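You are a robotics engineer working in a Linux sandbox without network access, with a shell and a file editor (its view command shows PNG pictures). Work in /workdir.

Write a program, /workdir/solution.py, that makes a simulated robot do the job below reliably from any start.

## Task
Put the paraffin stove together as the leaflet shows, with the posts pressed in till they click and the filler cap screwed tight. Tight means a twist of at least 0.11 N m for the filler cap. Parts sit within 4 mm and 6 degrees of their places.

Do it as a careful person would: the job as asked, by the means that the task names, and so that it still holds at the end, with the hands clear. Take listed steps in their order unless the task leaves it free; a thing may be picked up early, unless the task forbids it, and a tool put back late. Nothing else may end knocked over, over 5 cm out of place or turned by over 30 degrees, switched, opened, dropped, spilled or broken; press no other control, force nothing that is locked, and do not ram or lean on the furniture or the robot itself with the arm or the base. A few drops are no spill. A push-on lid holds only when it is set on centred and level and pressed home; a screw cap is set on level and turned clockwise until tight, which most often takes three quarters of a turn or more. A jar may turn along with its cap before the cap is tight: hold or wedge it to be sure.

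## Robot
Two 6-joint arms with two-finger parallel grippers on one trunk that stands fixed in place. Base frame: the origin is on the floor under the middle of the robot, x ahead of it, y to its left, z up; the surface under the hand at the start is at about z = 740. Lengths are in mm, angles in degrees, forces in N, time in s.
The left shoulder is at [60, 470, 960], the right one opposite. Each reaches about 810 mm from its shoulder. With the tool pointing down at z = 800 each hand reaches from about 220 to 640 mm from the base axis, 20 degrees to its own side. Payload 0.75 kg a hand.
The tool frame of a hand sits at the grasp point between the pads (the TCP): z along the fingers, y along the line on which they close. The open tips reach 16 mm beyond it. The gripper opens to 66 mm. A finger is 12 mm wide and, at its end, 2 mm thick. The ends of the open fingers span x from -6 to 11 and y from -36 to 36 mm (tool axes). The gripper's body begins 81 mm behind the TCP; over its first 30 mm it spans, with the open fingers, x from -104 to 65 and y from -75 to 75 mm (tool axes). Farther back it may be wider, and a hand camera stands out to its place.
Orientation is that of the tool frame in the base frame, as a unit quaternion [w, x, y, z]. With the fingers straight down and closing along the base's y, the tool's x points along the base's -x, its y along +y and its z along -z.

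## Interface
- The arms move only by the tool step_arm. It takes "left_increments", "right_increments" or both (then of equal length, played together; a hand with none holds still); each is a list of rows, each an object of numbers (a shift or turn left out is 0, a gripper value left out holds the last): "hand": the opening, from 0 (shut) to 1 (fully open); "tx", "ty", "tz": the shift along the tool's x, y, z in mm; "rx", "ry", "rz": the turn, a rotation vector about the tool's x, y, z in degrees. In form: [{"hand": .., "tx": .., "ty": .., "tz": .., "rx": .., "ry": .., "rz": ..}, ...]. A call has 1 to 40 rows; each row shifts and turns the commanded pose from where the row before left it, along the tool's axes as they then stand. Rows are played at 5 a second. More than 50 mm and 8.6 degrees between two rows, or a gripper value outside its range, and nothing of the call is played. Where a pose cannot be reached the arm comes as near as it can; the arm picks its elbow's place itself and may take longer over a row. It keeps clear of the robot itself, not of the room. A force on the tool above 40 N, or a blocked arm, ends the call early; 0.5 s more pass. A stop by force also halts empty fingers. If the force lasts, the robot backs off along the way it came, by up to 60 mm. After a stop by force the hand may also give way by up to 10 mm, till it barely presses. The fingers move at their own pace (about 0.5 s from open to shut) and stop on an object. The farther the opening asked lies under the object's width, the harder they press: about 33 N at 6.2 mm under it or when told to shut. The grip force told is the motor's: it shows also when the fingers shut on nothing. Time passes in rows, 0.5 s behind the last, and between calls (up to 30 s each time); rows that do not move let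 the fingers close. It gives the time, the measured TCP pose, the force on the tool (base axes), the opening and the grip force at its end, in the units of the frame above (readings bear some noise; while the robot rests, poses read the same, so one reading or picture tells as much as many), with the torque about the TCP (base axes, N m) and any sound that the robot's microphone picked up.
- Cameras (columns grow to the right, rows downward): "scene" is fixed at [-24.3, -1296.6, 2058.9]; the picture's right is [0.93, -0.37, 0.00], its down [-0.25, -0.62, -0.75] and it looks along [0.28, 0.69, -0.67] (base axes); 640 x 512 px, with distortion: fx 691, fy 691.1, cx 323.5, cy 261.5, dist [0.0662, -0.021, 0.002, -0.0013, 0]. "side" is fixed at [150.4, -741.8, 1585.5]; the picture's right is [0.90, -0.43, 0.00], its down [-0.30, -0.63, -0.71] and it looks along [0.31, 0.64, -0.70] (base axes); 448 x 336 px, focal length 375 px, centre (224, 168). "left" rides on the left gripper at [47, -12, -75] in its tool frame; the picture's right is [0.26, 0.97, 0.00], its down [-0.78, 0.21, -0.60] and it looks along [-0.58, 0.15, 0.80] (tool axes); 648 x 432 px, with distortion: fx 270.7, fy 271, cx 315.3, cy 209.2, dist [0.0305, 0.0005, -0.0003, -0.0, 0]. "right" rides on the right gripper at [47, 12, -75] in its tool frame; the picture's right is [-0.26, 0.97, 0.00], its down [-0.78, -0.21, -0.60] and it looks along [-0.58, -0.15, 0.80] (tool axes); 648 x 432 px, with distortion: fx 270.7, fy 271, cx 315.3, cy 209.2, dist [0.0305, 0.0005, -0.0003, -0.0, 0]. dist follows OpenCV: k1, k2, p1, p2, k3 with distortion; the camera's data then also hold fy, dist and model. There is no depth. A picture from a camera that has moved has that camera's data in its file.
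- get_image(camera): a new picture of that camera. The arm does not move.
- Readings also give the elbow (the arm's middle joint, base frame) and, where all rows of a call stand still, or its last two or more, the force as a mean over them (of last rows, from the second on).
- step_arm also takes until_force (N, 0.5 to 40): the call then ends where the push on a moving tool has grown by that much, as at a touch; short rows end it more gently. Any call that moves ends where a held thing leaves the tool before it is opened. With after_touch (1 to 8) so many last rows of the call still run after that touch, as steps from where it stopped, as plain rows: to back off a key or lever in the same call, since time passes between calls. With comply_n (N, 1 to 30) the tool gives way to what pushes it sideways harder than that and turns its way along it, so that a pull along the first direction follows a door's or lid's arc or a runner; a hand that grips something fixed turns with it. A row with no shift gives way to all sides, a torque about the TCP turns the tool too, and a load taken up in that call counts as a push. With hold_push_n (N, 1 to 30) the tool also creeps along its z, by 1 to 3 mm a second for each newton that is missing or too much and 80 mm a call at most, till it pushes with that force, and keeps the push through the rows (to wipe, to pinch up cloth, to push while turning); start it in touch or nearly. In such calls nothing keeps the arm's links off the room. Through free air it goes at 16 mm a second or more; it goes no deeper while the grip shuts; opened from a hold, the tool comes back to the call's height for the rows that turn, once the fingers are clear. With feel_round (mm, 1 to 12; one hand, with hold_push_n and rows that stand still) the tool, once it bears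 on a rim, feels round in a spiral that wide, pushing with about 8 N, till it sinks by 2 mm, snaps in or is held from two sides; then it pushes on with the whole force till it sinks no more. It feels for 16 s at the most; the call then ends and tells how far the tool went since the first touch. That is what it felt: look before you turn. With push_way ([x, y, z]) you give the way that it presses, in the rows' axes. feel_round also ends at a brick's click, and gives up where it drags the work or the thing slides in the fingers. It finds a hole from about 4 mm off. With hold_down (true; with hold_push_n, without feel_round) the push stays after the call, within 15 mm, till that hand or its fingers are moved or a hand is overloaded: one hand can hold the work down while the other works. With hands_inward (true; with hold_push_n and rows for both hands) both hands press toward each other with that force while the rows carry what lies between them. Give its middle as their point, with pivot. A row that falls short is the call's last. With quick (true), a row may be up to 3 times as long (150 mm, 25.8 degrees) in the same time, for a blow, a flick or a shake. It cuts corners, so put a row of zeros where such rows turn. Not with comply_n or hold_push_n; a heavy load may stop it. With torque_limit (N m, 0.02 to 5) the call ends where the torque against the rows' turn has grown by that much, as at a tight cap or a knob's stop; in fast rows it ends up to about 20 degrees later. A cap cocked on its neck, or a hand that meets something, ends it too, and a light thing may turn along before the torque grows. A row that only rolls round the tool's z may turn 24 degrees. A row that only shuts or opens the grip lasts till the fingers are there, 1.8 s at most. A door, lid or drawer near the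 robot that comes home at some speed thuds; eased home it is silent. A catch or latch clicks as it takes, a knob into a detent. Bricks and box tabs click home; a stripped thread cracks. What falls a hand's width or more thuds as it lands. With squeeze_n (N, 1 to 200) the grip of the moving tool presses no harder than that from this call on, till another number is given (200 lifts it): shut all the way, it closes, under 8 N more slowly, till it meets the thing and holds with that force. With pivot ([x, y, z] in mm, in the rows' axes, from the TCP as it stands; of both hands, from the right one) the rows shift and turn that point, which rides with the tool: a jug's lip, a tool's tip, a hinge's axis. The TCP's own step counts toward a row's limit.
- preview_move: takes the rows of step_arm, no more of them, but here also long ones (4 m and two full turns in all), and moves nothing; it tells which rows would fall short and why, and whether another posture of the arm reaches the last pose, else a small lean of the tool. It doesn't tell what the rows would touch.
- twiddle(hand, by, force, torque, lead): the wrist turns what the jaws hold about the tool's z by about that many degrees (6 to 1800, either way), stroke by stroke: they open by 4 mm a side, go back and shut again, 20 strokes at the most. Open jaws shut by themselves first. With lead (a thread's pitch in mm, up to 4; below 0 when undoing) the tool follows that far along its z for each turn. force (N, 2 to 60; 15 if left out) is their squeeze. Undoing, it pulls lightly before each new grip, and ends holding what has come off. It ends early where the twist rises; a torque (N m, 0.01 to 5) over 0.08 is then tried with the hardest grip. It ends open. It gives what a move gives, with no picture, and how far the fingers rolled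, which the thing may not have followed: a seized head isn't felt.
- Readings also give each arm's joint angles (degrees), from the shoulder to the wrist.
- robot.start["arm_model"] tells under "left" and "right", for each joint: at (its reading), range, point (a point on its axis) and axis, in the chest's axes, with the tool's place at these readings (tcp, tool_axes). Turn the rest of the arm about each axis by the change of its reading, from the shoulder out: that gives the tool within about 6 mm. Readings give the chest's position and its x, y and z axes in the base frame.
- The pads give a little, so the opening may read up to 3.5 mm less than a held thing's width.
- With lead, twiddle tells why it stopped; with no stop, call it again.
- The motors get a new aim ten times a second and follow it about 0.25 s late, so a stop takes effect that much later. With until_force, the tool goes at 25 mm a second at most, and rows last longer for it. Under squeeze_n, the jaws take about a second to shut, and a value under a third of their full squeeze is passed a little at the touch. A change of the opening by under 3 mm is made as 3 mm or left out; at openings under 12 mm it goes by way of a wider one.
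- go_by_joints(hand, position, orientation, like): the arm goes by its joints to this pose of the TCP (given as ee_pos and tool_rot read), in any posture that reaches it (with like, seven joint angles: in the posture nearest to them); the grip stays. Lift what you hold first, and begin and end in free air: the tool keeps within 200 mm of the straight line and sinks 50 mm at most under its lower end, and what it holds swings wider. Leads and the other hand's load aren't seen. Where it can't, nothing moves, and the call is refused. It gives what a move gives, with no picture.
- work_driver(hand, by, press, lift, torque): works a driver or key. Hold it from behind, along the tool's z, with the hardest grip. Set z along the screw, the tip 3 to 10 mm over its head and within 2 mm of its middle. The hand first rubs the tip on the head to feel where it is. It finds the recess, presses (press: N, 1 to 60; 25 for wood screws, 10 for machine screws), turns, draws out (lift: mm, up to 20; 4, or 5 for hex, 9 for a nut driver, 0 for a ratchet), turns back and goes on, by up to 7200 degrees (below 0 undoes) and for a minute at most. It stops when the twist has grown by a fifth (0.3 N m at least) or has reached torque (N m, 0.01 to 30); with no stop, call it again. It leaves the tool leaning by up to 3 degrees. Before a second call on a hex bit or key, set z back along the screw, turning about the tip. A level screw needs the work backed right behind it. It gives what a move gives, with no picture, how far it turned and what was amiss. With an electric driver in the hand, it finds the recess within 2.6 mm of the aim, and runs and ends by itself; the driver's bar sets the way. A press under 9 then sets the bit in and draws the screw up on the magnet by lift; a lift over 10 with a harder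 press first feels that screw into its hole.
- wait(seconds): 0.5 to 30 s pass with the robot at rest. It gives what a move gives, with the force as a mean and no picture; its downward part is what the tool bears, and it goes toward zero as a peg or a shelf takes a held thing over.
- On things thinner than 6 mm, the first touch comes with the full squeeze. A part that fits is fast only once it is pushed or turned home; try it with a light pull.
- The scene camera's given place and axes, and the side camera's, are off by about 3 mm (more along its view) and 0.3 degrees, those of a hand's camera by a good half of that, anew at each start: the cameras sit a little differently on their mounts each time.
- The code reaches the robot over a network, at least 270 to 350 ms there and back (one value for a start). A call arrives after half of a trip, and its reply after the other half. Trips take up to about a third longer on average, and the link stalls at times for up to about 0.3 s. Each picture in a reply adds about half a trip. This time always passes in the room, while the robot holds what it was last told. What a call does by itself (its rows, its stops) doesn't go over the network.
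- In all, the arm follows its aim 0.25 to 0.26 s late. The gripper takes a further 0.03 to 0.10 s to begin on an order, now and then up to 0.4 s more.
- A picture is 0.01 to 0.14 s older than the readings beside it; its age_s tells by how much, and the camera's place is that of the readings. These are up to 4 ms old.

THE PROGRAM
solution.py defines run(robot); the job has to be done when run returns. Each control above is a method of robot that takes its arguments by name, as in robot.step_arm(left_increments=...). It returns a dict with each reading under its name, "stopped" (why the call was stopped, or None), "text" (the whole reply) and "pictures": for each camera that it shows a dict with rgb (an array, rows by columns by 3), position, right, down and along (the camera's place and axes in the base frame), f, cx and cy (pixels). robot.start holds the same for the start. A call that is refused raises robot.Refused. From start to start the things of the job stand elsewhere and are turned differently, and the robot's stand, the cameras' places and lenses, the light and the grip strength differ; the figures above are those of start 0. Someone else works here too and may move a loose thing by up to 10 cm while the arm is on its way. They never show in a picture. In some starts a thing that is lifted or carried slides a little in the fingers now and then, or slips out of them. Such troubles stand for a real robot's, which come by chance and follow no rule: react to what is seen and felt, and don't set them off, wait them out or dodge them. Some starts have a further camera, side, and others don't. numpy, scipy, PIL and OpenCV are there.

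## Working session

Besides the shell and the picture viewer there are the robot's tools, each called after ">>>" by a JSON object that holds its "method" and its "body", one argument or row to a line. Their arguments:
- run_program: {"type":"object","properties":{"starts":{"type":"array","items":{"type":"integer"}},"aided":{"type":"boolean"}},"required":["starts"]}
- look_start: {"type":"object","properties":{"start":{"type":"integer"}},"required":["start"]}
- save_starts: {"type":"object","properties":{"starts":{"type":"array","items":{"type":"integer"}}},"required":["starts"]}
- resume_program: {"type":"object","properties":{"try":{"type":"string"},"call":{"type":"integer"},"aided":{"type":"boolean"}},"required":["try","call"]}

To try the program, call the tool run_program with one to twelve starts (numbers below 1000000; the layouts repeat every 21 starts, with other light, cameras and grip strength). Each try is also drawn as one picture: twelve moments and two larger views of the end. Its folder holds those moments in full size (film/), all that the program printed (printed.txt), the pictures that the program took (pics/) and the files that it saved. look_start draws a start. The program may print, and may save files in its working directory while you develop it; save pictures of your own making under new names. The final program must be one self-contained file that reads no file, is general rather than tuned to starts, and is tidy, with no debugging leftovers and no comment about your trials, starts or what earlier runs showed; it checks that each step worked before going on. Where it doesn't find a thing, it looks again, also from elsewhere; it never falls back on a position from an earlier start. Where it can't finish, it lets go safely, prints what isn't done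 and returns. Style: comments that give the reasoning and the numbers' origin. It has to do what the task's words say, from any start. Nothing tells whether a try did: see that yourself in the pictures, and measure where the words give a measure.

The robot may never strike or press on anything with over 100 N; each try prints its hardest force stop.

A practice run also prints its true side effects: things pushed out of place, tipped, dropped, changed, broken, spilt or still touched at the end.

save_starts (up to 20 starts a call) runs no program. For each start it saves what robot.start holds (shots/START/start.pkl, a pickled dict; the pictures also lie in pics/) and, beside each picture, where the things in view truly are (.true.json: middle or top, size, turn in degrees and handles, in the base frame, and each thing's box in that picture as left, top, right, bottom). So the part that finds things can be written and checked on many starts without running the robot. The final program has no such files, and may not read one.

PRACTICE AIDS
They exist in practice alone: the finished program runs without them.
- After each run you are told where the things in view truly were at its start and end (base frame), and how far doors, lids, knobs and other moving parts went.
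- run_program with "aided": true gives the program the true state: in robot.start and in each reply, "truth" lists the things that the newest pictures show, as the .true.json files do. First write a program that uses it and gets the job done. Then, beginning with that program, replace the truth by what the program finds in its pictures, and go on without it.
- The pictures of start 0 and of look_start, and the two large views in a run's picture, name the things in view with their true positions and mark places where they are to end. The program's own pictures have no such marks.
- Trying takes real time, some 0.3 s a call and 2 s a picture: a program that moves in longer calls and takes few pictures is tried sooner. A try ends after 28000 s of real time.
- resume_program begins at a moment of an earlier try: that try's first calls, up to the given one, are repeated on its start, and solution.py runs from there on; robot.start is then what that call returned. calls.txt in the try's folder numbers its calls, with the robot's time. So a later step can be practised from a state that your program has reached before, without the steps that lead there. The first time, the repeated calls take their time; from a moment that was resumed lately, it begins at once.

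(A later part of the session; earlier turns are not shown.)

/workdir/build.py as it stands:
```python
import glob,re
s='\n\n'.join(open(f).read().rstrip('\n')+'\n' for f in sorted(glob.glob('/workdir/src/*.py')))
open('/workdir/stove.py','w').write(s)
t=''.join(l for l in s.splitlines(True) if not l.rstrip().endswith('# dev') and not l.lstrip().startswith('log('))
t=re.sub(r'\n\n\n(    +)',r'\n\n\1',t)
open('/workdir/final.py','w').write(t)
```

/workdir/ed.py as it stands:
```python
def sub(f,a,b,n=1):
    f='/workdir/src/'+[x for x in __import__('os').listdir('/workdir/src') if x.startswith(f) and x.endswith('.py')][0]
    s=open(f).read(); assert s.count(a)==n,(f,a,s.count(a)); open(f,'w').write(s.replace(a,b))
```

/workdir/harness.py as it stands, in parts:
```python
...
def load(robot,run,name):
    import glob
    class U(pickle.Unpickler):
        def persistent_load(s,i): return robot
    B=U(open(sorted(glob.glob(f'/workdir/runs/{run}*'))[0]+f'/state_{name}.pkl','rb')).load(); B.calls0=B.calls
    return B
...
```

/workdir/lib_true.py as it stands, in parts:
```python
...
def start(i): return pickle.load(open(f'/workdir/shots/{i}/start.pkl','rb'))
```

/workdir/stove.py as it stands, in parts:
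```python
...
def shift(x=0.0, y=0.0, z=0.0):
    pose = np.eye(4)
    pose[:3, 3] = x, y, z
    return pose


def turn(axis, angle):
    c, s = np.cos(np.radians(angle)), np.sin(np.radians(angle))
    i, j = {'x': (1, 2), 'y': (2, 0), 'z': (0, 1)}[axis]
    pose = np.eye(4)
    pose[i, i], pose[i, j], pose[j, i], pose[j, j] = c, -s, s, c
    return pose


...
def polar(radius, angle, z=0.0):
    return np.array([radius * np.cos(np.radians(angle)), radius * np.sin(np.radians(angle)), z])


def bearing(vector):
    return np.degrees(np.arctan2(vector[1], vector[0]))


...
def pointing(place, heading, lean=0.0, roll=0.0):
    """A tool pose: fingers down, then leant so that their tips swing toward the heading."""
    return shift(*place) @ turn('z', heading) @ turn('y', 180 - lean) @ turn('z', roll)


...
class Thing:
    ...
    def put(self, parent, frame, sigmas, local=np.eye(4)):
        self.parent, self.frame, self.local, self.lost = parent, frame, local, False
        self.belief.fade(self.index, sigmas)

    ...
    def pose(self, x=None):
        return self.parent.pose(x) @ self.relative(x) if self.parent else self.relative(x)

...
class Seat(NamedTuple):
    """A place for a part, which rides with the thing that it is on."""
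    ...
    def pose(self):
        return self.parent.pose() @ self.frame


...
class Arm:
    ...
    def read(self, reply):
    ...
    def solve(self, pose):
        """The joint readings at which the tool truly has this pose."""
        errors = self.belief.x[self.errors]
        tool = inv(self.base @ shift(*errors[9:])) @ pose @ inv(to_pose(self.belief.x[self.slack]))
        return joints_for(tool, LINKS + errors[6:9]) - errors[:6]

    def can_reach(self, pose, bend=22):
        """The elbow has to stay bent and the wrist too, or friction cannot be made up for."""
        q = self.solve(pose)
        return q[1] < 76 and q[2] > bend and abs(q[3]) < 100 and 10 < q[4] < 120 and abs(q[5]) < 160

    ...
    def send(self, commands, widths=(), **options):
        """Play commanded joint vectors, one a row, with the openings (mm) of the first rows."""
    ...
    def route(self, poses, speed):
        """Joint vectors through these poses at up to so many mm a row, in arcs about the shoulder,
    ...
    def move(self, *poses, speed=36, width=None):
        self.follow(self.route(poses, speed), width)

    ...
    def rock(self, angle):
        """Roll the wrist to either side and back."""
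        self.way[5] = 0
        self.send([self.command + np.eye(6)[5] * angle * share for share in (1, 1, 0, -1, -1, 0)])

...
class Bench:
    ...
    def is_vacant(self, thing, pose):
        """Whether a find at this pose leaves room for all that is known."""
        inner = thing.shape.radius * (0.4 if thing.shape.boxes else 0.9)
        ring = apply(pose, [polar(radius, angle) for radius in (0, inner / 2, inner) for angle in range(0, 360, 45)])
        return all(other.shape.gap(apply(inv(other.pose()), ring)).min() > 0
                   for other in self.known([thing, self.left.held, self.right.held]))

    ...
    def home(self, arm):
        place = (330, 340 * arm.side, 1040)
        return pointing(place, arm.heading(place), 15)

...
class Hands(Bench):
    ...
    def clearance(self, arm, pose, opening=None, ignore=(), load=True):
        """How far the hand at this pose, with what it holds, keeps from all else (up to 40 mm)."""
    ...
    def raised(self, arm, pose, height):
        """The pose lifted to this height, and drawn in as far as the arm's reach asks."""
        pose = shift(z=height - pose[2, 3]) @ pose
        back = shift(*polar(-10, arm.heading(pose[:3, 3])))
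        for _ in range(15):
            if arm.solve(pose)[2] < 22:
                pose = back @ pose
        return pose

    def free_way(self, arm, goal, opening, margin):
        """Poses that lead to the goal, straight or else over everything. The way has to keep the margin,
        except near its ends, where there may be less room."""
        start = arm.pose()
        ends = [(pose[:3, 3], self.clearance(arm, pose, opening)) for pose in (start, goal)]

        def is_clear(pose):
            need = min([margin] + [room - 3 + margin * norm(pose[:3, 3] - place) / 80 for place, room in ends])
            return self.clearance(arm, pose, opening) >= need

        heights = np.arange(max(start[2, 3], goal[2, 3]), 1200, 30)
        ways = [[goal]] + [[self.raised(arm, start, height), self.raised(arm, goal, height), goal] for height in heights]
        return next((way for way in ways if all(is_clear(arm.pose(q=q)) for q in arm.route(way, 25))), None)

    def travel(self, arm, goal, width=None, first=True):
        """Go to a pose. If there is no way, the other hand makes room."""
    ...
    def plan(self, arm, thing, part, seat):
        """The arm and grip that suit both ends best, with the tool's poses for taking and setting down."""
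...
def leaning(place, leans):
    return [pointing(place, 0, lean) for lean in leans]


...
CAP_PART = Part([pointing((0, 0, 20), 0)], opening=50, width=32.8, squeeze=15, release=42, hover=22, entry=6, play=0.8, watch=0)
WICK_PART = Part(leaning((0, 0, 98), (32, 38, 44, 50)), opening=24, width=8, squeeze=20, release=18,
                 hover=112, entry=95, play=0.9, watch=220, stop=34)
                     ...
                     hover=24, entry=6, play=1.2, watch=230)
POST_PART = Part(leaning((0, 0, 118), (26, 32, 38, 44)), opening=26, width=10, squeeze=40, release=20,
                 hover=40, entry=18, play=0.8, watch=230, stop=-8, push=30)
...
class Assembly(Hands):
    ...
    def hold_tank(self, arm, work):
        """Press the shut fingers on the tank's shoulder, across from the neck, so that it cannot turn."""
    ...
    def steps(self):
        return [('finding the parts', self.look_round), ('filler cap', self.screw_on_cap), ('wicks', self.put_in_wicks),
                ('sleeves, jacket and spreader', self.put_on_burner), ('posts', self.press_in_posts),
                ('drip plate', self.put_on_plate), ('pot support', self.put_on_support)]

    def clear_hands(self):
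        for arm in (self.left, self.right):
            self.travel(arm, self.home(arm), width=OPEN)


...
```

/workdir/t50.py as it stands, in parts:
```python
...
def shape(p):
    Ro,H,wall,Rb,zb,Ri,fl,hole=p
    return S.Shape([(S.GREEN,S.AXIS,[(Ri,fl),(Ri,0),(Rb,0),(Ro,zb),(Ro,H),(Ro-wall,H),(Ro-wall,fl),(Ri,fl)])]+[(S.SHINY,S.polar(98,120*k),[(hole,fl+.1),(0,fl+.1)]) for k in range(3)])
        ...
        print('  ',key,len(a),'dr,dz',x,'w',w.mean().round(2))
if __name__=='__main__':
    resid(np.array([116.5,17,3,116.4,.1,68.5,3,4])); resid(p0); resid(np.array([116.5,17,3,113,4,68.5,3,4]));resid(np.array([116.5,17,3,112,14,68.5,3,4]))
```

>>> {"method": "resume_program", "body": {
  "try": "037_start5",
  "call": 480,
  "aided": true
}}

```text
start 5: the program ran to its end; ended at 1386 s after 264 calls; force stops 0; side effects: none; picture: runs/043_start5/film.png
truly, at the start (base frame, mm): stove tank middle [488.0, 28.0, 790.0], turned -87.0 degrees; wick middle [559.0, 293.0, 803.0], turned -71.0 degrees; wick middle [570.0, 261.0, 803.0], turned -71.0 degrees; wick middle [581.0, 229.0, 803.0], turned -71.0 degrees; wick middle [592.0, 197.0, 803.0], turned -71.0 degrees; wick middle [593.0, 305.0, 803.0], turned -71.0 degrees; wick middle [604.0, 273.0, 803.0], turned -71.0 degrees; wick middle [615.0, 241.0, 803.0], turned -71.0 degrees; wick middle [626.0, 209.0, 803.0], turned -71.0 degrees; narrow sleeve middle [408.0, -160.0, 780.0], turned -79.0 degrees; wide sleeve middle [545.0, -387.0, 780.0], turned -111.0 degrees; heat jacket middle [543.0, -210.0, 780.0], turned -95.0 degrees; flame spreader middle [312.0, -154.0, 752.0], turned -101.0 degrees; drip plate middle [391.0, 352.0, 748.0], turned -90.0 degrees; pot support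 middle [356.0, -328.0, 756.0], turned -85.0 degrees; post middle [608.0, 473.0, 814.0], turned -113.0 degrees
truly, at the end (base frame, mm): stove tank middle [482.0, 39.0, 790.0], turned -86.0 degrees; wick middle [516.0, 56.0, 803.0], turned -87.0 degrees; wick middle [469.0, 3.0, 803.0], turned -96.0 degrees; narrow sleeve middle [482.0, 40.0, 872.0], turned -155.0 degrees; wide sleeve middle [483.0, 40.0, 872.0], turned -172.0 degrees; heat jacket middle [483.0, 40.0, 872.0], turned -105.0 degrees; flame spreader middle [483.0, 40.0, 916.0], turned 126.0 degrees; drip plate middle [481.0, 41.0, 926.0], turned -86.0 degrees; pot support middle [484.0, 41.0, 937.0], turned -175.0 degrees; post middle [439.0, -49.0, 864.0], turned -73.0 degrees; post middle [427.0, 121.0, 864.0], turned 152.0 degrees; post middle [580.0, 46.0, 864.0], turned 155.0 degrees; filler cap middle [387.0, 33.0, 805.0], turned 4.0 degrees; wick block middle [592.0, 252.0, 760.0], turned -71.0 degrees; post block middle [595.0, 444.0, 760.0], turned -112.0 degrees
3   6.37   4.45] [0.32, 0.43, 0.45, 0.3] [482.21  39.19   3.84]
  highest side [-1.92  0.91  4.35] 1.3
OK 9 1.3
TRUTH 9 [('stove tank', [482.0, 39.0, 790.0], -86.0, 0), ('drip plate', [480.0, 40.0, 929.0], -86.0, 1)]
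held drip plate [ -1.83  -5.46   2.58 -26.91   6.54   4.66] [0.25, 0.37, 0.39, 0.24] [482.29  39.14   3.81]
held drip plate [ -2.07  -5.47   2.81 -26.95   6.55   4.8 ] [0.33, 0.46, 0.48, 0.33] [482.28  39.26   3.84]
  lower -0.9,-1.3,11.5y-0.3 1.2,-0.2,8.4y-0.3 0.5,-0.3,4.3y-0.2 0.2,-0.1,-1.0y-0.0 -0.1,-0.4,-3.2y-0.1 1.2,0.1,-3.7/2y-0.1 0.1,2.8,-8.9 z 5.1 tilt 1.2 [ 0.9 -2.7 -1.7]
held drip plate [ -1.91  -5.42   2.46 -26.12   6.45   5.03] [0.32, 0.4, 0.42, 0.29] [482.22  39.     3.72]
  highest side [-0.19  2.79  6.28] 0.9
OK 10 0
TRUTH 10 [('stove tank', [482.0, 39.0, 790.0], -86.0, 0), ('drip plate', [482.0, 41.0, 931.0], -86.0, 1)]
held drip plate [ -1.98  -5.3    2.4  -25.94   6.46   4.87] [0.24, 0.36, 0.39, 0.23] [482.31  39.13   3.77]
held drip plate [ -2.06  -5.27   2.82 -25.92   6.39   4.86] [0.34, 0.46, 0.49, 0.33] [482.26  39.25   3.82]
  lower 0.9,0.0,12.6y0.1 -0.9,-0.9,8.6y-0.0 -0.3,0.0,5.6y-0.2 0.5,0.2,3.6y-0.1 -0.1,0.1,-0.0y-0.0 -0.1,-0.7,-4.2y-0.1 -0.9,2.1,-9.3 z 4.7 tilt 1.1 [ 0.6 -0.7 -2.3]
held drip plate [ -1.83  -5.21   2.57 -25.42   6.13   4.84] [0.31, 0.44, 0.44, 0.3] [482.15  39.05   3.76]
  highest side [-0.87  2.35  5.27] 1.2
OK 11 1.3
TRUTH 11 [('stove tank', [482.0, 39.0, 790.0], -86.0, 0), ('drip plate', [481.0, 41.0, 930.0], -86.0, 1)]
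check drip plate [-0.32  1.83  0.99 -0.01 -0.34  0.46] [0.36, 0.35, 0.39, 0.32]
== saved s5 at call 718 t=1324.8
plan pot support right -6.6 35.0 [  16.   52.   87.   31.   67. -142.] [44. 56. 39.  3. 51. -5.]
miss [ 0.04  0.67 -1.55] [ 0.27  0.36 -0.44 -0.45  0.17  0.4 ] [ 0.25 -0.38  0.01  0.15]
grasp [ 0.55 -0.6   1.38] opening 56.7 [0.3, 0.28]
   evidence pot support 1 1 15.6 best 10.7
hangs [ 1.12  1.06 -4.28  2.06 -0.7   1.29] [0.21, 0.3]
held pot support [ 0.81  1.27 -3.54  1.8   0.18  0.53] [0.35, 0.11, 0.3, 0.18] [481.81  38.68   3.52]
  lower -1.3,-1.3,-0.5y0.4 -0.5,-1.1,-1.5y0.6 0.0,3.1,-0.3y0.8 1.2,0.1,-4.7y0.7 1.5,-0.7,-6.1y0.6 0.9,-0.9,-8.0y0.9 1.9,0.6,-8.4/7 z 2.6 tilt 0.6 [2.8 0.8 3.6]
held pot support [ 0.5   1.41 -3.27  1.46 -0.03  0.1 ] [0.31, 0.19, 0.25, 0.26] [481.64  38.51   3.4 ]
  highest side [2.02 1.11 0.21] 1.1
check pot support [  1.55   1.62   0.52   0.1   -0.33 -88.03] [0.32, 0.26, 0.27, 0.3]
== saved s6 at call 742 t=1374.2
real 733s cpu 48s calls 265
```

```bash
cd /workdir; cat runs/043_start5/printed.txt | grep -v "evidence\|^miss" | cut -c1-330 | awk '/^held/{h=$0; next} /highest/{print h} {print}' | head -90
```

```text
plan drip plate left 14.3 6.0 [  1.  31. 122.  -9.  25.  -3.] [-41.  41.  60.   1.  73. -60.]
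grasp [-0.59  0.8  -4.24] opening 2.8 [0.56, 0.55]
hangs [ 0.42 -0.17  1.92 -1.87 -2.45  4.13] [0.63, 0.63]
  lower -1.0,0.1,6.1y-0.5 0.0,0.3,3.7y-0.6 1.0,0.9,-0.0y-0.7 2.1,1.1,-1.2/3y-0.1 2.1,-0.6,-1.9/8 z 12.1 tilt 0.2 [1.4 2.7 6.7]
held drip plate [-1.12 -1.09 -1.24 -3.63  3.47  4.94] [0.27, 0.35, 0.36, 0.26] [489.03  28.57   3.84]
  highest side [-0.54 -1.76 20.74] 10.3
FAILED 0 0 the drip plate did not go in
TRUTH 0 [('stove tank', [489.0, 28.0, 790.0], -86.0, 0), ('drip plate', [490.0, 27.0, 946.0], -89.0, 5)]
  lower -0.4,0.0,9.6y-0.2 0.1,-0.1,6.6y-0.2 -0.2,0.2,3.5y-0.1 -0.2,0.5,0.8y-0.1 0.5,-0.3,-2.0y-0.1 1.2,0.6,-7.3y0.4 -2.4,1.3,-11.2 z 2.8 tilt 1.2 [ 2.  -2.9 -1.2]
held drip plate [-1.36 -2.49 -0.61 -9.67  3.88  4.04] [0.37, 0.42, 0.43, 0.36] [489.14  28.5    3.74]
  highest side [-1.53  1.83  2.97] 1.7
OK 1 1.3
TRUTH 1 [('stove tank', [489.0, 28.0, 790.0], -86.0, 0), ('drip plate', [488.0, 29.0, 929.0], -86.0, 1)]
FAILED 2 0 the drip plate does not show in the fingers
TRUTH 2 [('stove tank', [486.0, 34.0, 790.0], -86.0, 0), ('drip plate', [488.0, 31.0, 948.0], -87.0, 17)]
  lower -1.5,-1.2,12.2y-0.5 1.0,0.8,8.6y-0.4 -0.1,0.0,6.3y-0.3 -0.5,-0.0,2.6y-0.4 -0.3,0.1,1.0y-0.3 -0.3,0.0,-0.8/4y-0.3 -0.2,-0.3,-0.8/6 z 13.2 tilt 0.3 [-3.8  4.1  4.1]
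held drip plate [ -2.04  -4.8    1.44 -23.42   6.84   5.59] [0.32, 0.36, 0.41, 0.27] [482.45  37.53   3.24]
  highest side [-9.32 -6.78 16.72] 3.5
FAILED 3 1.3 the drip plate did not go in
TRUTH 3 [('stove tank', [483.0, 38.0, 790.0], -87.0, 0), ('drip plate', [474.0, 30.0, 942.0], -92.0, 2)]
  lower -0.6,-1.3,13.5y-0.3 1.0,0.8,8.9y0.0 -1.1,-0.2,6.2y-0.2 0.4,1.3,2.5y-0.4 -0.5,-0.3,2.4y-0.2 0.2,0.8,-0.1y-0.5 0.3,-0.7,-2.3y-0.2 -0.8,-1.3,-5.0y-0.2 0.1,-0.6,-7.6y-0.4 0.5,-0.5,-7.9y-0.3 -2.4,-0.5,-12.5 z 1.5 tilt 0.5 [ 0.3  1.2 -0.6]
held drip plate [ -1.85  -4.92   1.82 -22.61   6.55   4.67] [0.35, 0.4, 0.41, 0.33] [482.72  37.74   3.35]
  highest side [-1.71 -0.18  1.84] 0.9
OK 4 0
TRUTH 4 [('stove tank', [483.0, 38.0, 790.0], -87.0, 0), ('drip plate', [481.0, 37.0, 927.0], -87.0, 1)]
  lower 1.3,0.0,12.5y0.2 -0.3,0.1,8.4y0.1 -0.8,-0.8,5.3y0.1 0.4,0.8,1.4y0.1 -1.0,-0.7,-0.5y-0.2 0.5,0.7,-2.4y0.0 -0.7,2.5,-9.6 z 4.4 tilt 1.0 [-1.1  0.7 -3.1]
held drip plate [ -1.91  -4.92   1.97 -22.82   6.82   4.88] [0.3, 0.43, 0.43, 0.29] [482.87  37.83   3.29]
  highest side [-0.67  2.24  4.52] 1.7
OK 5 1.3
TRUTH 5 [('stove tank', [483.0, 38.0, 790.0], -87.0, 0), ('drip plate', [482.0, 40.0, 929.0], -87.0, 1)]
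  lower 0.7,0.4,12.8y-0.1 -0.1,0.3,8.4y0.0 -1.5,-1.0,5.7y-0.3 0.2,0.9,4.0y-0.2 -0.2,0.3,3.7y-0.2 0.8,-0.4,-0.8y-0.0 0.2,0.2,-3.8y0.1 -0.1,-0.5,-5.5y0.2 0.6,-0.7,-6.1y-0.2 1.0,0.1,-7.1y-0.1 -1.6,0.4,-12.6 z 1.4 tilt 0.6 [ 0.1 -0.5 -1. ]
held drip plate [ -1.92  -5.69   2.64 -27.79   6.72   4.04] [0.35, 0.41, 0.44, 0.34] [482.04  39.     3.71]
  highest side [-1.24  0.15  1.79] 0.4
OK 6 0
TRUTH 6 [('stove tank', [482.0, 39.0, 790.0], -86.0, 0), ('drip plate', [481.0, 39.0, 927.0], -87.0, 0)]
  lower 1.7,1.5,13.2y0.4 -1.5,-0.3,10.0y-0.3 -0.4,-0.3,5.9y-0.2 1.1,-0.6,3.5y-0.0 -0.7,0.6,0.0y-0.2 0.5,0.2,-2.0y-0.1 -1.6,1.8,-6.4y0.1 -2.2,-1.5,-6.9y-0.2 1.2,-0.1,-7.7y0.0 0.7,-0.1,-10.2 z 3.8 tilt 0.1 [ 0.3  0.1 -2.1]
held drip plate [ -2.33  -5.63   2.83 -27.63   6.98   4.72] [0.34, 0.38, 0.41, 0.34] [482.23  39.17   3.68]
  highest side [ 1.01 -0.    3.89] 1.3
OK 7 1.3
TRUTH 7 [('stove tank', [482.0, 39.0, 790.0], -86.0, 0), ('drip plate', [483.0, 39.0, 929.0], -87.0, 1)]
  lower -0.6,-1.2,11.6y-0.4 1.6,0.9,8.2y0.1 -0.6,-0.5,4.1y0.0 -0.4,0.6,1.2y-0.1 0.8,0.9,-1.8y0.0 0.4,1.0,-4.6y-0.0 -0.1,1.0,-6.6y0.1 -1.7,-0.7,-7.4y-0.2 0.7,0.0,-7.9y-0.1 1.1,-0.2,-9.8 z 4.2 tilt 0.2 [ 0.3 -1.  -0.4]
held drip plate [ -2.37  -5.6    2.81 -27.53   6.96   4.84] [0.33, 0.42, 0.43, 0.34] [482.32  39.08   3.71]
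  highest side [1.29 0.26 3.79] 0.5
OK 8 0
TRUTH 8 [('stove tank', [482.0, 39.0, 790.0], -86.0, 0), ('drip plate', [483.0, 39.0, 929.0], -87.0, 0)]
  lower -0.2,-0.5,11.2y-0.0 0.4,-0.3,9.8y-0.0 0.1,0.4,6.5y0.0 0.8,0.3,2.6y0.1 -1.5,-1.2,-1.0y0.1 0.8,0.9,-5.1y0.2 -2.7,0.8,-10.3 z 3.7 tilt 1.3 [ 0.5  1.3 -1.2]
held drip plate [ -2.    -5.53   2.63 -27.03   6.37   4.45] [0.32, 0.43, 0.45, 0.3] [482.21  39.19   3.84]
  highest side [-1.92  0.91  4.35] 1.3
OK 9 1.3
TRUTH 9 [('stove tank', [482.0, 39.0, 790.0], -86.0, 0), ('drip plate', [480.0, 40.0, 929.0], -86.0, 1)]
  lower -0.9,-1.3,11.5y-0.3 1.2,-0.2,8.4y-0.3 0.5,-0.3,4.3y-0.2 0.2,-0.1,-1.0y-0.0 -0.1,-0.4,-3.2y-0.1 1.2,0.1,-3.7/2y-0.1 0.1,2.8,-8.9 z 5.1 tilt 1.2 [ 0.9 -2.7 -1.7]
held drip plate [ -1.91  -5.42   2.46 -26.12   6.45   5.03] [0.32, 0.4, 0.42, 0.29] [482.22  39.     3.72]
  highest side [-0.19  2.79  6.28] 0.9
OK 10 0
TRUTH 10 [('stove tank', [482.0, 39.0, 790.0], -86.0, 0), ('drip plate', [482.0, 41.0, 931.0], -86.0, 1)]
  lower 0.9,0.0,12.6y0.1 -0.9,-0.9,8.6y-0.0 -0.3,0.0,5.6y-0.2 0.5,0.2,3.6y-0.1 -0.1,0.1,-0.0y-0.0 -0.1,-0.7,-4.2y-0.1 -0.9,2.1,-9.3 z 4.7 tilt 1.1 [ 0.6 -0.7 -2.3]
held drip plate [ -1.83  -5.21   2.57 -25.42   6.13   4.84] [0.31, 0.44, 0.44, 0.3] [482.15  39.05   3.76]
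  highest side [-0.87  2.35  5.27] 1.2
OK 11 1.3
TRUTH 11 [('stove tank', [482.0, 39.0, 790.0], -86.0, 0), ('drip plate', [481.0, 41.0, 930.0], -86.0, 1)]
check drip plate [-0.32  1.83  0.99 -0.01 -0.34  0.46] [0.36, 0.35, 0.39, 0.32]
== saved s5 at call 718 t=1324.8
plan pot support right -6.6 35.0 [  16.   52.   87.   31.   67. -142.] [44. 56. 39.  3. 51. -5.]
grasp [ 0.55 -0.6   1.38] opening 56.7 [0.3, 0.28]
hangs [ 1.12  1.06 -4.28  2.06 -0.7   1.29] [0.21, 0.3]
  lower -1.3,-1.3,-0.5y0.4 -0.5,-1.1,-1.5y0.6 0.0,3.1,-0.3y0.8 1.2,0.1,-4.7y0.7 1.5,-0.7,-6.1y0.6 0.9,-0.9,-8.0y0.9 1.9,0.6,-8.4/7 z 2.6 tilt 0.6 [2.8 0.8 3.6]
held pot support [ 0.5   1.41 -3.27  1.46 -0.03  0.1 ] [0.31, 0.19, 0.25, 0.26] [481.64  38.51   3.4 ]
  highest side [2.02 1.11 0.21] 1.1
check pot support [  1.55   1.62   0.52   0.1   -0.33 -88.03] [0.32, 0.26, 0.27, 0.3]
== saved s6 at call 742 t=1374.2
real 733s cpu 48s calls 265
```

```bash
cd /workdir; python3 - <<'E'
from ed import sub
sub('h','''hover=60, entry=14, play=1.2, watch=310, deep=True, tips=True, rock=1.3)''','''hover=60, entry=14, play=1.2, watch=310, stop=4, deep=True, tips=True)''')
sub('g','''    rock: float = 0.0    # degrees to turn it to and fro, till its far holes find their spigots
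''','')
sub('g','''            if part.rock and z < part.entry - 1:
                arm.rock(part.rock)
''','')
sub('g','''2.5 < z < part.entry - 1:''','''2.5 < z < part.entry - 2.5:''')
sub('d','''    def rock(self, angle):
        """Roll the wrist to either side and back."""
        self.way[5] = 0
        self.send([self.command + np.eye(6)[5] * angle * share for share in (1, 1, 0, -1, -1, 0)])

''','')
E
python3 build.py; ls shots | tr '\n' ' '; ls shots/5 shots/5/pics; python3 -c "
import json;d=json.load(open('/workdir/shots/5/pics/'+[f for f in __import__('os').listdir('/workdir/shots/5/pics') if 'scene.true' in f][0]));print(type(d),d.keys() if isinstance(d,dict) else '');print(json.dumps(d)[:900])"; grep -l "plan(" t*.py
```

```text
0 1 10 11 12 13 14 15 16 17 18 19 2 20 21 22 23 24 25 26 27 28 29 3 30 31 32 33 34 35 36 37 38 39 4 5 6 7 8 9 shots/5:
pics
start.pkl

shots/5/pics:
000_left.json
000_left.png
000_left.true.json
000_right.json
000_right.png
000_right.true.json
000_scene.json
000_scene.png
000_scene.true.json
000_side.json
000_side.png
000_side.true.json
<class 'dict'> dict_keys(['time_s', 'things'])
{"time_s": 0.0, "things": [{"name": "stove tank", "centre": [488.0, 28.0, 790.0], "size": [240.0, 240.0, 101.0], "yaw": -87.0, "tilt": 0, "foot_top_z": [740.0, 841.0], "box": [224, 211, 341, 311]}, {"name": "wick", "centre": [559.0, 293.0, 803.0], "size": [8.0, 8.0, 114.0], "yaw": -71.0, "tilt": 0, "foot_top_z": [746.0, 860.0], "box": [275, 147, 280, 177]}, {"name": "wick", "centre": [570.0, 261.0, 803.0], "size": [8.0, 8.0, 114.0], "yaw": -71.0, "tilt": 0, "foot_top_z": [746.0, 860.0], "box": [283, 154, 289, 184]}, {"name": "wick", "centre": [581.0, 229.0, 803.0], "size": [8.0, 8.0, 114.0], "yaw": -71.0, "tilt": 0, "foot_top_z": [746.0, 860.0], "box":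 [292, 160, 297, 191]}, {"name": "wick", "centre": [592.0, 197.0, 803.0], "size": [8.0, 8.0, 114.0], "yaw": -71.0, "tilt": 0, "foot_top_z": [746.0, 860.0], "box": [302, 167, 306, 198]}, {"name": "wick", "centre": [593.0, 305.0, 803.0], "siz
```

```bash
cd /workdir; cat > fake.py <<'E'
import pickle,json,glob,numpy as np,stove as S
np.set_printoptions(precision=1,suppress=True,linewidth=200)
def truth(k):
    T={}
    for f in sorted(glob.glob(f'/workdir/shots/{k}/pics/*.true.json')):
        for t in json.load(open(f))['things']: T[(t['name'],tuple(t['centre']))]=t
    return list(T.values())
def bench(k):
    class R: start=pickle.load(open(f'/workdir/shots/{k}/start.pkl','rb')); fits=[]
    B=S.Assembly(R); T={t['name']:t for t in truth(k)}
    for th,n,dy in ((B.tank,'stove tank',90),(B.cap,'filler cap',0),(B.plate,'drip plate',90),(B.wicks,'wick block',90),(B.posts,'post block',90),(B.narrow,'narrow sleeve',0),(B.wide,'wide sleeve',0),(B.jacket,'heat jacket',0),(B.spreader,'flame spreader',0),(B.support,'pot support',90)):
        if n in T: t=T[n]; th.put(B.table,S.shift(*t['centre'][:2])@S.turn('z',t['yaw']+dy),np.zeros(6))
    for a in (B.left,B.right): a.q=a.solve(B.home(a))
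    return B
def seat(B,th,z,x=0,y=0): th.put(B.tank,S.shift(x,y,z),np.zeros(6))
E
cat > t51.py <<'E'
from fake import *
import sys
print({t['name']:t['size'] for t in truth(5)})
for k in range(21):
    B=bench(k); print('--',k,B.support.pose()[:2,3],S.bearing(B.support.pose()[:,0]).round(),B.tank.pose()[:2,3],S.bearing(B.tank.pose()[:,0]).round())
    for th,z in ((B.narrow,92),(B.wide,92),(B.jacket,92),(B.spreader,165),(B.plate,177.5)): seat(B,th,z)
    seat(B,B.cap,57,-95)
    for s in S.SOCKETS: seat(B,B.new('post',S.POST),55.5,*s[:2])
    try: B.plan(B.right,B.support,S.SUPPORT_PART,S.Seat(B.tank,S.shift(z=180.5)))
    except S.Trouble as e: print(e)
E
python3 t51.py
```

```text
{'stove tank': [240.0, 240.0, 101.0], 'wick': [8.0, 8.0, 114.0], 'narrow sleeve': [58.0, 58.0, 80.0], 'wide sleeve': [96.0, 96.0, 80.0], 'heat jacket': [132.0, 132.0, 80.0], 'flame spreader': [61.0, 61.0, 24.0], 'drip plate': [234.0, 234.0, 17.0], 'pot support': [186.0, 186.0, 32.0], 'post': [10.0, 10.0, 137.0]}
-- 0 [ 359. -334.] -2.0 [494.  38.] -4.0
plan pot support right -4.6 35.0 [  13.   50.   88.   33.   65. -141.] [45. 54. 41. -3. 50.  5.]
-- 1 [ 357. -307.] 2.0 [487.  19.] 5.0
plan pot support right -4.0 35.0 [   7.   40.  111.   31.   58. -154.] [55. 51. 46. -4. 48.  7.]
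-- 2 [ 358. -323.] -5.0 [511.  29.] -9.0
plan pot support right -5.0 35.0 [  13.   50.   89.   35.   64. -139.] [44. 55. 40. -6. 51. 10.]
-- 3 [ 356. -313.] 6.0 [519.  25.] 2.0
plan pot support right -inf 0.0 [ 19.  36. 106.   0.  38. -32.] [ 47.  73.   0.  -0. 107.  90.]
plan pot support left -inf 0.0 [-73.  89.   0.   0.  90. -34.] [-50.  74.   0.  -0. 106.  -7.]
there is no way to handle the pot support
-- 4 [ 357. -348.] -5.0 [494.  19.] 3.0
plan pot support right -4.4 35.0 [  10.   49.   91.   34.   64. -141.] [42. 53. 43.  5. 49. -8.]
-- 5 [ 356. -328.] 5.0 [488.  28.] 3.0
plan pot support right -4.4 35.0 [  15.   51.   87.   31.   67. -143.] [43. 53. 42.  4. 50. -7.]
-- 6 [ 355. -321.] 5.0 [467.  40.] -2.0
plan pot support right -3.5 35.0 [  16.   51.   86.   31.   67. -142.] [47. 50. 48. -3. 47.  5.]
-- 7 [ 362. -362.] 5.0 [513.  39.] 4.0
plan pot support right -inf 0.0 [ 11.  35. 108.   0.  37. -39.] [ 48.  73.   0.  -0. 107.  89.]
plan pot support left -inf 0.0 [-73.  89.   0.   0.  90. -33.] [-49.  73.   0.   0. 107.  -8.]
there is no way to handle the pot support
-- 8 [ 370. -325.] 0.0 [524.  39.] 4.0
plan pot support right -inf 0.0 [ 16.  37. 105.   0.  38. -29.] [ 48.  73.   0.  -0. 107.  89.]
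plan pot support left -inf 0.0 [-72.  89.   0.   0.  90. -27.] [-48.  73.   0.   0. 106.  -7.]
there is no way to handle the pot support
-- 9 [ 356. -335.] -8.0 [475.  24.] 2.0
plan pot support right -3.4 35.0 [  11.   49.   91.   36.   62. -139.] [44. 50. 49.  2. 47. -4.]
-- 10 [ 354. -324.] 2.0 [501.  43.] -1.0
plan pot support right -5.3 35.0 [  15.   50.   88.   32.   66. -142.] [44. 58. 34. -0. 53.  0.]
-- 11 [ 349. -333.] -1.0 [518.  34.] -4.0
plan pot support right -5.6 35.0 [  13.   49.   91.   33.   64. -142.] [43. 59. 32. -1. 54.  2.]
-- 12 [ 359. -334.] -1.0 [489.  37.] -5.0
plan pot support right -4.3 35.0 [  13.   50.   88.   33.   66. -141.] [45. 53. 43. -4. 49.  7.]
-- 13 [ 367. -311.] 2.0 [510.  33.] 6.0
plan pot support right -5.6 35.0 [   6.   41.  109.   30.   59. -154.] [54. 58. 33. -2. 54.  4.]
-- 14 [ 357. -321.] 9.0 [519.  12.] 0.0
plan pot support right -5.0 35.0 [  17.   52.   85.   29.   69. -144.] [40. 56. 38.  4. 52. -6.]
-- 15 [ 344. -329.] 2.0 [506.  23.] -7.0
plan pot support right -4.3 35.0 [  15.   49.   91.   32.   65. -143.] [43. 53. 43. -4. 49.  7.]
-- 16 [ 348. -309.] 3.0 [523.  34.] 4.0
plan pot support right -inf 0.0 [ 20.  35. 108.   0.  36. -28.] [ 47.  73.   0.  -0. 107.  88.]
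plan pot support left -inf 0.0 [-73.  89.   0.   0.  90. -31.] [-49.  73.   0.   0. 106.  -8.]
there is no way to handle the pot support
-- 17 [ 364. -375.] 2.0 [458.  45.] 0.0
plan pot support right -3.3 35.0 [   8.   50.   88.   29.   68. -146.] [47. 50. 48. -2. 47.  3.]
-- 18 [ 361. -312.] 3.0 [489.  24.] 6.0
plan pot support right -4.1 35.0 [   6.   40.  110.   30.   59. -155.] [55. 52. 44. -3. 49.  6.]
-- 19 [ 362. -318.] 5.0 [491.  40.] -3.0
plan pot support right -4.5 35.0 [  16.   52.   84.   31.   68. -142.] [45. 54. 40. -2. 50.  4.]
-- 20 [ 356. -340.] -9.0 [482.  41.] -3.0
plan pot support right -4.2 35.0 [  10.   48.   92.   36.   62. -139.] [46. 53. 43. -3. 49.  5.]
```

```bash
cd /workdir; python3 - <<'E'
from ed import sub
sub('h','''for lean in (0, 15, 25, 35) for side''','''for lean in (30, 36, 42, 48) for side''')
E
python3 build.py; python3 t51.py | grep -v "^--"
```

```text
{'stove tank': [240.0, 240.0, 101.0], 'wick': [8.0, 8.0, 114.0], 'narrow sleeve': [58.0, 58.0, 80.0], 'wide sleeve': [96.0, 96.0, 80.0], 'heat jacket': [132.0, 132.0, 80.0], 'flame spreader': [61.0, 61.0, 24.0], 'drip plate': [234.0, 234.0, 17.0], 'pot support': [186.0, 186.0, 32.0], 'post': [10.0, 10.0, 137.0]}
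plan pot support right -1.0 48.0 [   9.   56.   83.   39.   77. -146.] [45. 48. 59. -7. 26.  9.]
plan pot support right -1.1 48.0 [   3.   47.  105.   34.   70. -159.] [ 56.  45.  62. -10.  25.  13.]
plan pot support right -1.4 48.0 [   9.   56.   84.   42.   75. -145.] [ 44.  48.  58. -14.  27.  18.]
plan pot support right -1.7 48.0 [  14.   58.   79.   37.   79. -146.] [ 40.  51.  52.  10.  29. -13.]
plan pot support right -1.2 48.0 [   6.   55.   85.   40.   75. -147.] [ 41.  46.  60.  11.  26. -15.]
plan pot support right -1.1 48.0 [  12.   57.   80.   37.   79. -147.] [ 43.  47.  60.   9.  26. -12.]
plan pot support right -0.8 48.0 [  13.   58.   80.   37.   79. -147.] [47. 44. 64. -7. 24.  9.]
plan pot support right -2.3 48.0 [ 48.  45. 111. -72.  52. 148.] [55. 53. 50. -9. 30. 11.]
plan pot support right -2.3 48.0 [  -1.   48.  103.   33.   71. -159.] [54. 54. 47. -7. 31.  9.]
plan pot support right -0.8 48.0 [   7.   55.   86.   42.   73. -145.] [44. 44. 65.  6. 23. -8.]
plan pot support right -0.7 48.0 [  11.   57.   82.   38.   78. -147.] [44. 50. 54. -0. 28.  0.]
plan pot support right -1.1 48.0 [  10.   55.   85.   39.   76. -147.] [43. 51. 53. -3. 28.  4.]
plan pot support right -1.1 48.0 [   9.   57.   82.   39.   77. -146.] [ 46.  46.  60. -10.  26.  13.]
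plan pot support right -1.1 48.0 [   2.   48.  103.   34.   71. -159.] [54. 50. 54. -5. 28.  7.]
plan pot support right -1.2 48.0 [  14.   58.   78.   35.   81. -148.] [ 40.  49.  57.   8.  27. -11.]
plan pot support right -1.1 48.0 [  11.   55.   85.   38.   76. -148.] [ 44.  47.  60. -10.  26.  13.]
plan pot support right -2.1 48.0 [ 54.  48. 102. -61.  57. 144.] [54. 53. 49. -7. 30.  9.]
plan pot support right -0.6 48.0 [   5.   57.   81.   34.   80. -150.] [47. 44. 64. -4. 23.  6.]
plan pot support right -1.0 48.0 [   2.   48.  104.   33.   71. -159.] [56. 46. 61. -8. 25. 10.]
plan pot support right -0.9 48.0 [  13.   58.   78.   37.   80. -146.] [45. 48. 59. -5. 26.  7.]
plan pot support right -1.0 48.0 [   6.   55.   87.   42.   73. -146.] [46. 46. 61. -7. 25.  9.]
```

```bash
cd /workdir; cat > dry.py <<'E'
# kinematic dry run of the whole job with perfect arms and sight
from fake import *
import sys,traceback
S.log=lambda *a:None
W=[]
def patch(B):
    def follow(s,path,width=None):
        P=np.array([s.q]+list(path)); j=np.abs(np.diff(P,axis=0)).max()
        if j>25 or P[:,4].min()<4 or np.abs(P[:,5]).max()>165 or np.abs(P[:,3]).max()>120 or P[:,2].min()<12 or P[:,4].max()>122: W.append((s.name,s.held and s.held.name,'jump',round(j),'lo',P.min(0).round(),'hi',P.max(0).round()))
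        s.q=s.command=path[-1]
        if width is not None: s.opening=width
    S.Arm.follow=follow
    def jump(s,pose): s.q=s.command=s.solve(pose); s.anchored=True
    S.Arm.jump=jump
    S.Arm.settle=lambda *a:None
    def relax(s,width=None):
        if width is not None: s.opening=width
    S.Arm.relax=relax
    def grip(s,w,**k): s.opening=CUR[0].width-1 if w==0 else w
    S.Arm.grip=grip
    S.Arm.has_clicked=lambda s:True
    H=S.Assembly
    H.photo=lambda *a:None; H.sight=lambda *a,**k:True; H.scores=lambda *a:0
    def touch(s,arm,point): arm.move(S.shift(*(point-arm.pose()[:3,3]))@arm.pose()); arm.force=np.array([0,0,20.]); return 0
    H.touch=touch; H.bear_down=lambda *a:None
    def lower(s,arm,part,seat): arm.move(s.aim(arm,seat,max(part.stop,0),arm.pose())); return max(part.stop,0)
    H.lower=lower
    def tighten(s):
        arm,holder,seat=s.left,s.right,S.Seat(s.tank,S.shift(*S.NECK[:2],57.3)); grip=S.pointing((0,0,23),0,0,-20)
        s.travel(arm,S.shift(z=40)@seat.pose()@grip,width=42); s.hold_tank(holder,seat.pose()@grip@S.turn('z',20)); arm.move(seat.pose()@grip)
        arm.move(S.shift(z=45)@arm.pose()); holder.move(S.shift(z=40)@holder.pose())
    H.tighten_cap=tighten
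CUR=[None]; f0=S.Assembly.fit; p0=S.Assembly.plan; M={}
def fit(s,arm,thing,part,seat): CUR[0]=part; return f0(s,arm,thing,part,seat)
S.Assembly.fit=fit
def lg(*a):
    if a[0]=='plan': M[a[1]]=min(M.get(a[1],(99,)),(a[3],a[2][0]))
S.log=lg
def dry(k,moved=None,rng=None):
    B=bench(k); patch(B); W.clear(); M.clear()
    for th,xy in ((B.cap,(310,120)),(B.posts,(620,440)),(B.wicks,(600,250))):
        if th.lost: th.put(B.table,S.shift(*xy)@S.turn('z',rng.uniform(-25,25)),np.zeros(6))
    note=''
    if moved:
        th=getattr(B,moved)
        for _ in range(200):
            d=S.polar(rng.uniform(30,100),rng.uniform(0,360)); p=S.shift(*d)@th.pose()@S.turn('z',rng.uniform(-30,30))
            if B.is_vacant(th,p) and p[0,3]-th.shape.radius>200: th.put(B.table,S.inv(B.table.pose())@p,np.zeros(6)); note=f'{moved} to {p[:2,3]}'; break
    try:
        for name,step in B.steps()[1:]: step()
        B.clear_hands(); r='ok'
    except S.Trouble as e: r='TROUBLE '+str(e)
    print(k,note,r,{n[:9]:v for n,v in M.items() if v[0]<3 and not (n=='pot support' and v[0]>-3)},flush=True)
    for w in W: print('      ',*w)
if __name__=='__main__':
    rng=np.random.default_rng(int(sys.argv[1]))
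    for k in range(int(sys.argv[1]),21,2): dry(k,rng.choice(sys.argv[2:]) if sys.argv[2:] else None,rng)
E
export OMP_NUM_THREADS=1; time (python3 dry.py 0 > v/d0.txt 2>&1 & python3 dry.py 1 > v/d1.txt 2>&1; wait); cat v/d0.txt v/d1.txt | cut -c1-220 | sed 's/np.float64//g'; python3 -c "
import pickle; s=pickle.load(open('/workdir/shots/5/start.pkl','rb')); print([j['range'] for j in s['arm_model']['left']['joints']] if 'joints' in s['arm_model']['left'] else s['arm_model']['left'])"
```

```text
0  ok {'heat jack': ((1.4), 'r')}
2  ok {'heat jack': ((1.1), 'r'), 'post': ((-0.6), 'l')}
       right None jump 8 lo [ 43.  37.  26. -41.  47.   2.] hi [ 67.  62.  58.  -1. 136. 150.]
4  ok {'heat jack': ((2.3), 'r')}
6  ok {'heat jack': ((2.3), 'r')}
8  ok {'wide slee': ((2.0), 'r'), 'heat jack': ((-0.1), 'r'), 'post': ((1.3), 'l')}
       right wide sleeve jump 8 lo [ -5.  40.  12.   0.  58. -97.] hi [44. 64. 68. 43. 83. -0.]
       right wide sleeve jump 0 lo [44. 64. 12.  0. 67. -0.] hi [44. 64. 12.  0. 67. -0.]
       right wide sleeve jump 4 lo [44. 60. 12.  0. 51. -0.] hi [44. 64. 31.  0. 67. -0.]
10  ok {'wide slee': ((2.7), 'r'), 'heat jack': ((0.9), 'r')}
       right None jump 9 lo [ 45.  38.  19. -42.  48.   6.] hi [ 68.  63.  56.  -4. 141. 155.]
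12  ok {'heat jack': ((1.6), 'r'), 'post': ((2.0), 'l')}
Trying again, as there is no way to handle the post.
Trying again, as there is no way to handle the post.
Trying again, as there is no way to handle the post.
Trying again, as there is no way to handle the post.
Trying again, as there is no way to handle the post.
14  TROUBLE there is no way to handle the post {'heat jack': ((1.6), 'r'), 'post': ((-inf), 'l')}
16  ok {'wide slee': ((2.3), 'r'), 'heat jack': ((0.3), 'r'), 'post': ((0.7), 'l')}
18  ok {'heat jack': ((2.3), 'r')}
20  ok {'heat jack': ((1.7), 'r')}
1  ok {'heat jack': ((2.6), 'r')}
3  ok {'heat jack': ((0.9), 'r'), 'post': ((0.5), 'l')}
5  ok {'heat jack': ((2.1), 'r'), 'post': ((1.9), 'l')}
7  ok {'wide slee': ((2.6), 'r'), 'heat jack': ((0.6), 'r')}
9  ok {'heat jack': ((2.7), 'r')}
11  ok {'wide slee': ((2.4), 'r'), 'heat jack': ((0.4), 'r'), 'post': ((0.1), 'l')}
13  ok {'wide slee': ((2.9), 'r'), 'heat jack': ((0.9), 'r'), 'post': ((2.8), 'l')}
15  ok {'heat jack': ((1.5), 'r'), 'post': ((-0.5), 'l')}
17  ok {'heat jack': ((2.4), 'r')}
19  ok {'heat jack': ((1.4), 'r')}
{'at': [33.15, 0.59, 0.01, 88.17, 0.11, 91.8, 33.05], 'range': [[-175.0, 175.0], [-104.0, 70.0], [0.0, 0.0], [2.0, 178.0], [-175.0, 175.0], [-105.0, 126.0], [-175.0, 175.0]], 'point': [[60.0, 470.0, -48.0], [60.0, 470.0, 0.0], [60.0, 470.0, 0.0], [112.4, 435.7, 299.4], [279.8, 326.4, 303.7], [363.5, 271.7, 305.9], [362.6, 272.1, 201.1]], 'axis': [[0.0, 0.0, -1.0], [0.5469, 0.8372, 0.0], [0.0, 0.0, 0.0], [0.5469, 0.8372, 0.0], [-0.837, 0.5467, -0.0216], [0.5469, 0.8372, -0.0019], [0.0092, -0.0038, 1.0]], 'slides': [False, False, False, False, False, False, False], 'tcp': [361.8, 272.5, 106.1], 'tool_axes': [[-1.0, 0.001, 0.0085], [0.001, 1.0, 0.0038], [-0.0085, 0.0038, -1.0]]}
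real	4m37.643s
user	8m52.875s
sys	0m0.131s
```

```bash
cd /workdir; cat > t52.py <<'E'
from fake import *
for k in range(21):
    T=truth(k); P=[t['centre'][:2] for t in T if t['name']=='post']; Wk=[t['centre'][:2] for t in T if t['name']=='wick']
    print(k,[ (t['name'],t['centre'][:2],t['yaw']) for t in T if 'block' in t['name']],len(P),max([round(np.hypot(p[0]-60,p[1]-470)) for p in P]+[0]),max([round(np.hypot(p[0]-60,p[1]-470)) for p in Wk]+[0]))
B=bench(14); L=B.left
for lean in (26,32,38,44,50,56,62,68):
    out=[]
    for z,dz in ((864,0),(864,50),(950,0),(850,0)):
        rs=[r for r in range(250,850,5) if L.can_reach(S.pointing((60+r,470,z+dz),0,lean))]; out.append((rs[0],rs[-1]) if rs else None)
    print(lean,out)
E
python3 t52.py
```

```text
0 [] 1 562 591
1 [] 1 638 599
2 [] 1 545 590
3 [] 1 570 649
4 [] 1 523 606
5 [] 1 548 623
6 [] 1 521 653
7 [] 1 569 624
8 [] 1 501 586
9 [] 1 557 602
10 [] 1 628 588
11 [] 1 494 632
12 [] 1 626 583
13 [] 1 555 596
14 [] 1 565 604
15 [] 1 577 599
16 [] 1 520 647
17 [] 1 598 617
18 [] 1 502 601
19 [] 1 657 613
20 [] 1 561 627
26 [(250, 675), (250, 665), (250, 655), (250, 675)]
32 [(385, 695), (250, 685), (250, 675), (425, 695)]
38 [(505, 710), (250, 705), (250, 695), (525, 715)]
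44 [(590, 730), (520, 725), (250, 715), (605, 730)]
50 [(660, 745), (615, 740), (250, 735), (670, 740)]
56 [(715, 755), (685, 755), (650, 750), (720, 750)]
62 [(755, 760), (735, 765), (715, 765), None]
68 [None, (775, 775), (760, 775), None]
```

```bash
cd /workdir; python3 - <<'E'
from ed import sub
sub('h','''leaning((0, 0, 118), (26, 32, 38, 44))''','''leaning((0, 0, 118), (26, 32, 38, 44, 50, 56))''')
sub('h','''leaning((0, 0, 98), (32, 38, 44, 50))''','''leaning((0, 0, 98), (32, 38, 44, 50, 56))''')
sub('g','''            if arm.solve(pose)[2] < 22:
''','''            q = arm.solve(pose)
            if q[2] < 22 or q[4] > 115:
''')
sub('g','''        def is_clear(pose):
            need =''','''        def is_clear(q):
            pose = arm.pose(q=q)
            need =''')
sub('g','''            return self.clearance(arm, pose, opening) >= need
''','''            # The wrist's joints end at 126 and 175 degrees.
            return q[4] < 124 and abs(q[5]) < 170 and self.clearance(arm, pose, opening) >= need
''')
sub('g','''all(is_clear(arm.pose(q=q)) for q in arm.route(way, 25))''','''all(map(is_clear, arm.route(way, 25)))''')
import re
s=open('fake.py').read()
s=s.replace("    for a in (B.left,B.right): a.q","""    A=truth(k); w=[t for t in A if t['name']=='wick']; p=[t for t in A if t['name']=='post']
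    if len(w)==8: B.wicks.put(B.table,S.shift(*np.mean([t['centre'][:2] for t in w],0))@S.turn('z',w[0]['yaw']+90),np.zeros(6))
    if p: B.posts.put(B.table,S.shift(*p[0]['centre'][:2])@S.turn('z',p[0]['yaw']+90),np.zeros(6))
    for a in (B.left,B.right): a.q""")
open('fake.py','w').write(s)
E
python3 build.py; export OMP_NUM_THREADS=1; time (python3 dry.py 0 > v/d0.txt 2>&1 & python3 dry.py 1 > v/d1.txt 2>&1; wait); cat v/d0.txt v/d1.txt | cut -c1-220 | sed 's/np.float64//g'
```

```text
0  ok {'heat jack': ((1.4), 'r')}
2  ok {'heat jack': ((1.1), 'r'), 'post': ((-0.8), 'l')}
4  ok {'heat jack': ((2.3), 'r')}
6  ok {'heat jack': ((2.3), 'r')}
8  ok {'wide slee': ((2.0), 'r'), 'heat jack': ((-0.1), 'r'), 'post': ((1.3), 'l')}
       right wide sleeve jump 8 lo [ -5.  40.  12.   0.  58. -97.] hi [44. 64. 68. 43. 83. -0.]
       right wide sleeve jump 0 lo [44. 64. 12.  0. 67. -0.] hi [44. 64. 12.  0. 67. -0.]
       right wide sleeve jump 4 lo [44. 60. 12.  0. 51. -0.] hi [44. 64. 31.  0. 67. -0.]
10  ok {'wide slee': ((2.7), 'r'), 'heat jack': ((0.9), 'r'), 'post': ((2.6), 'l')}
12  ok {'heat jack': ((1.6), 'r'), 'post': ((2.5), 'l')}
14  ok {'heat jack': ((1.6), 'r'), 'post': ((-5.0), 'l')}
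       left post jump 28 lo [ -34.   44.   34.  -38.   15. -107.] hi [-22.  62.  68.  63.  75.  48.]
16  ok {'wide slee': ((2.3), 'r'), 'heat jack': ((0.3), 'r'), 'post': ((1.1), 'l')}
18  ok {'heat jack': ((2.3), 'r')}
20  ok {'heat jack': ((1.7), 'r')}
1  ok {'heat jack': ((2.6), 'r'), 'post': ((2.6), 'l')}
3  ok {'heat jack': ((0.9), 'r'), 'post': ((0.8), 'l')}
5  ok {'heat jack': ((2.1), 'r')}
7  ok {'wide slee': ((2.6), 'r'), 'heat jack': ((0.6), 'r')}
9  ok {'heat jack': ((2.7), 'r')}
11  ok {'wide slee': ((2.4), 'r'), 'heat jack': ((0.4), 'r'), 'post': ((0.1), 'l')}
13  ok {'wide slee': ((2.9), 'r'), 'heat jack': ((0.9), 'r')}
15  ok {'heat jack': ((1.5), 'r'), 'post': ((-0.4), 'l')}
17  ok {'heat jack': ((2.4), 'r')}
19  ok {'heat jack': ((1.4), 'r'), 'post': ((2.7), 'l')}
real	4m52.775s
user	9m19.400s
sys	0m0.207s
```

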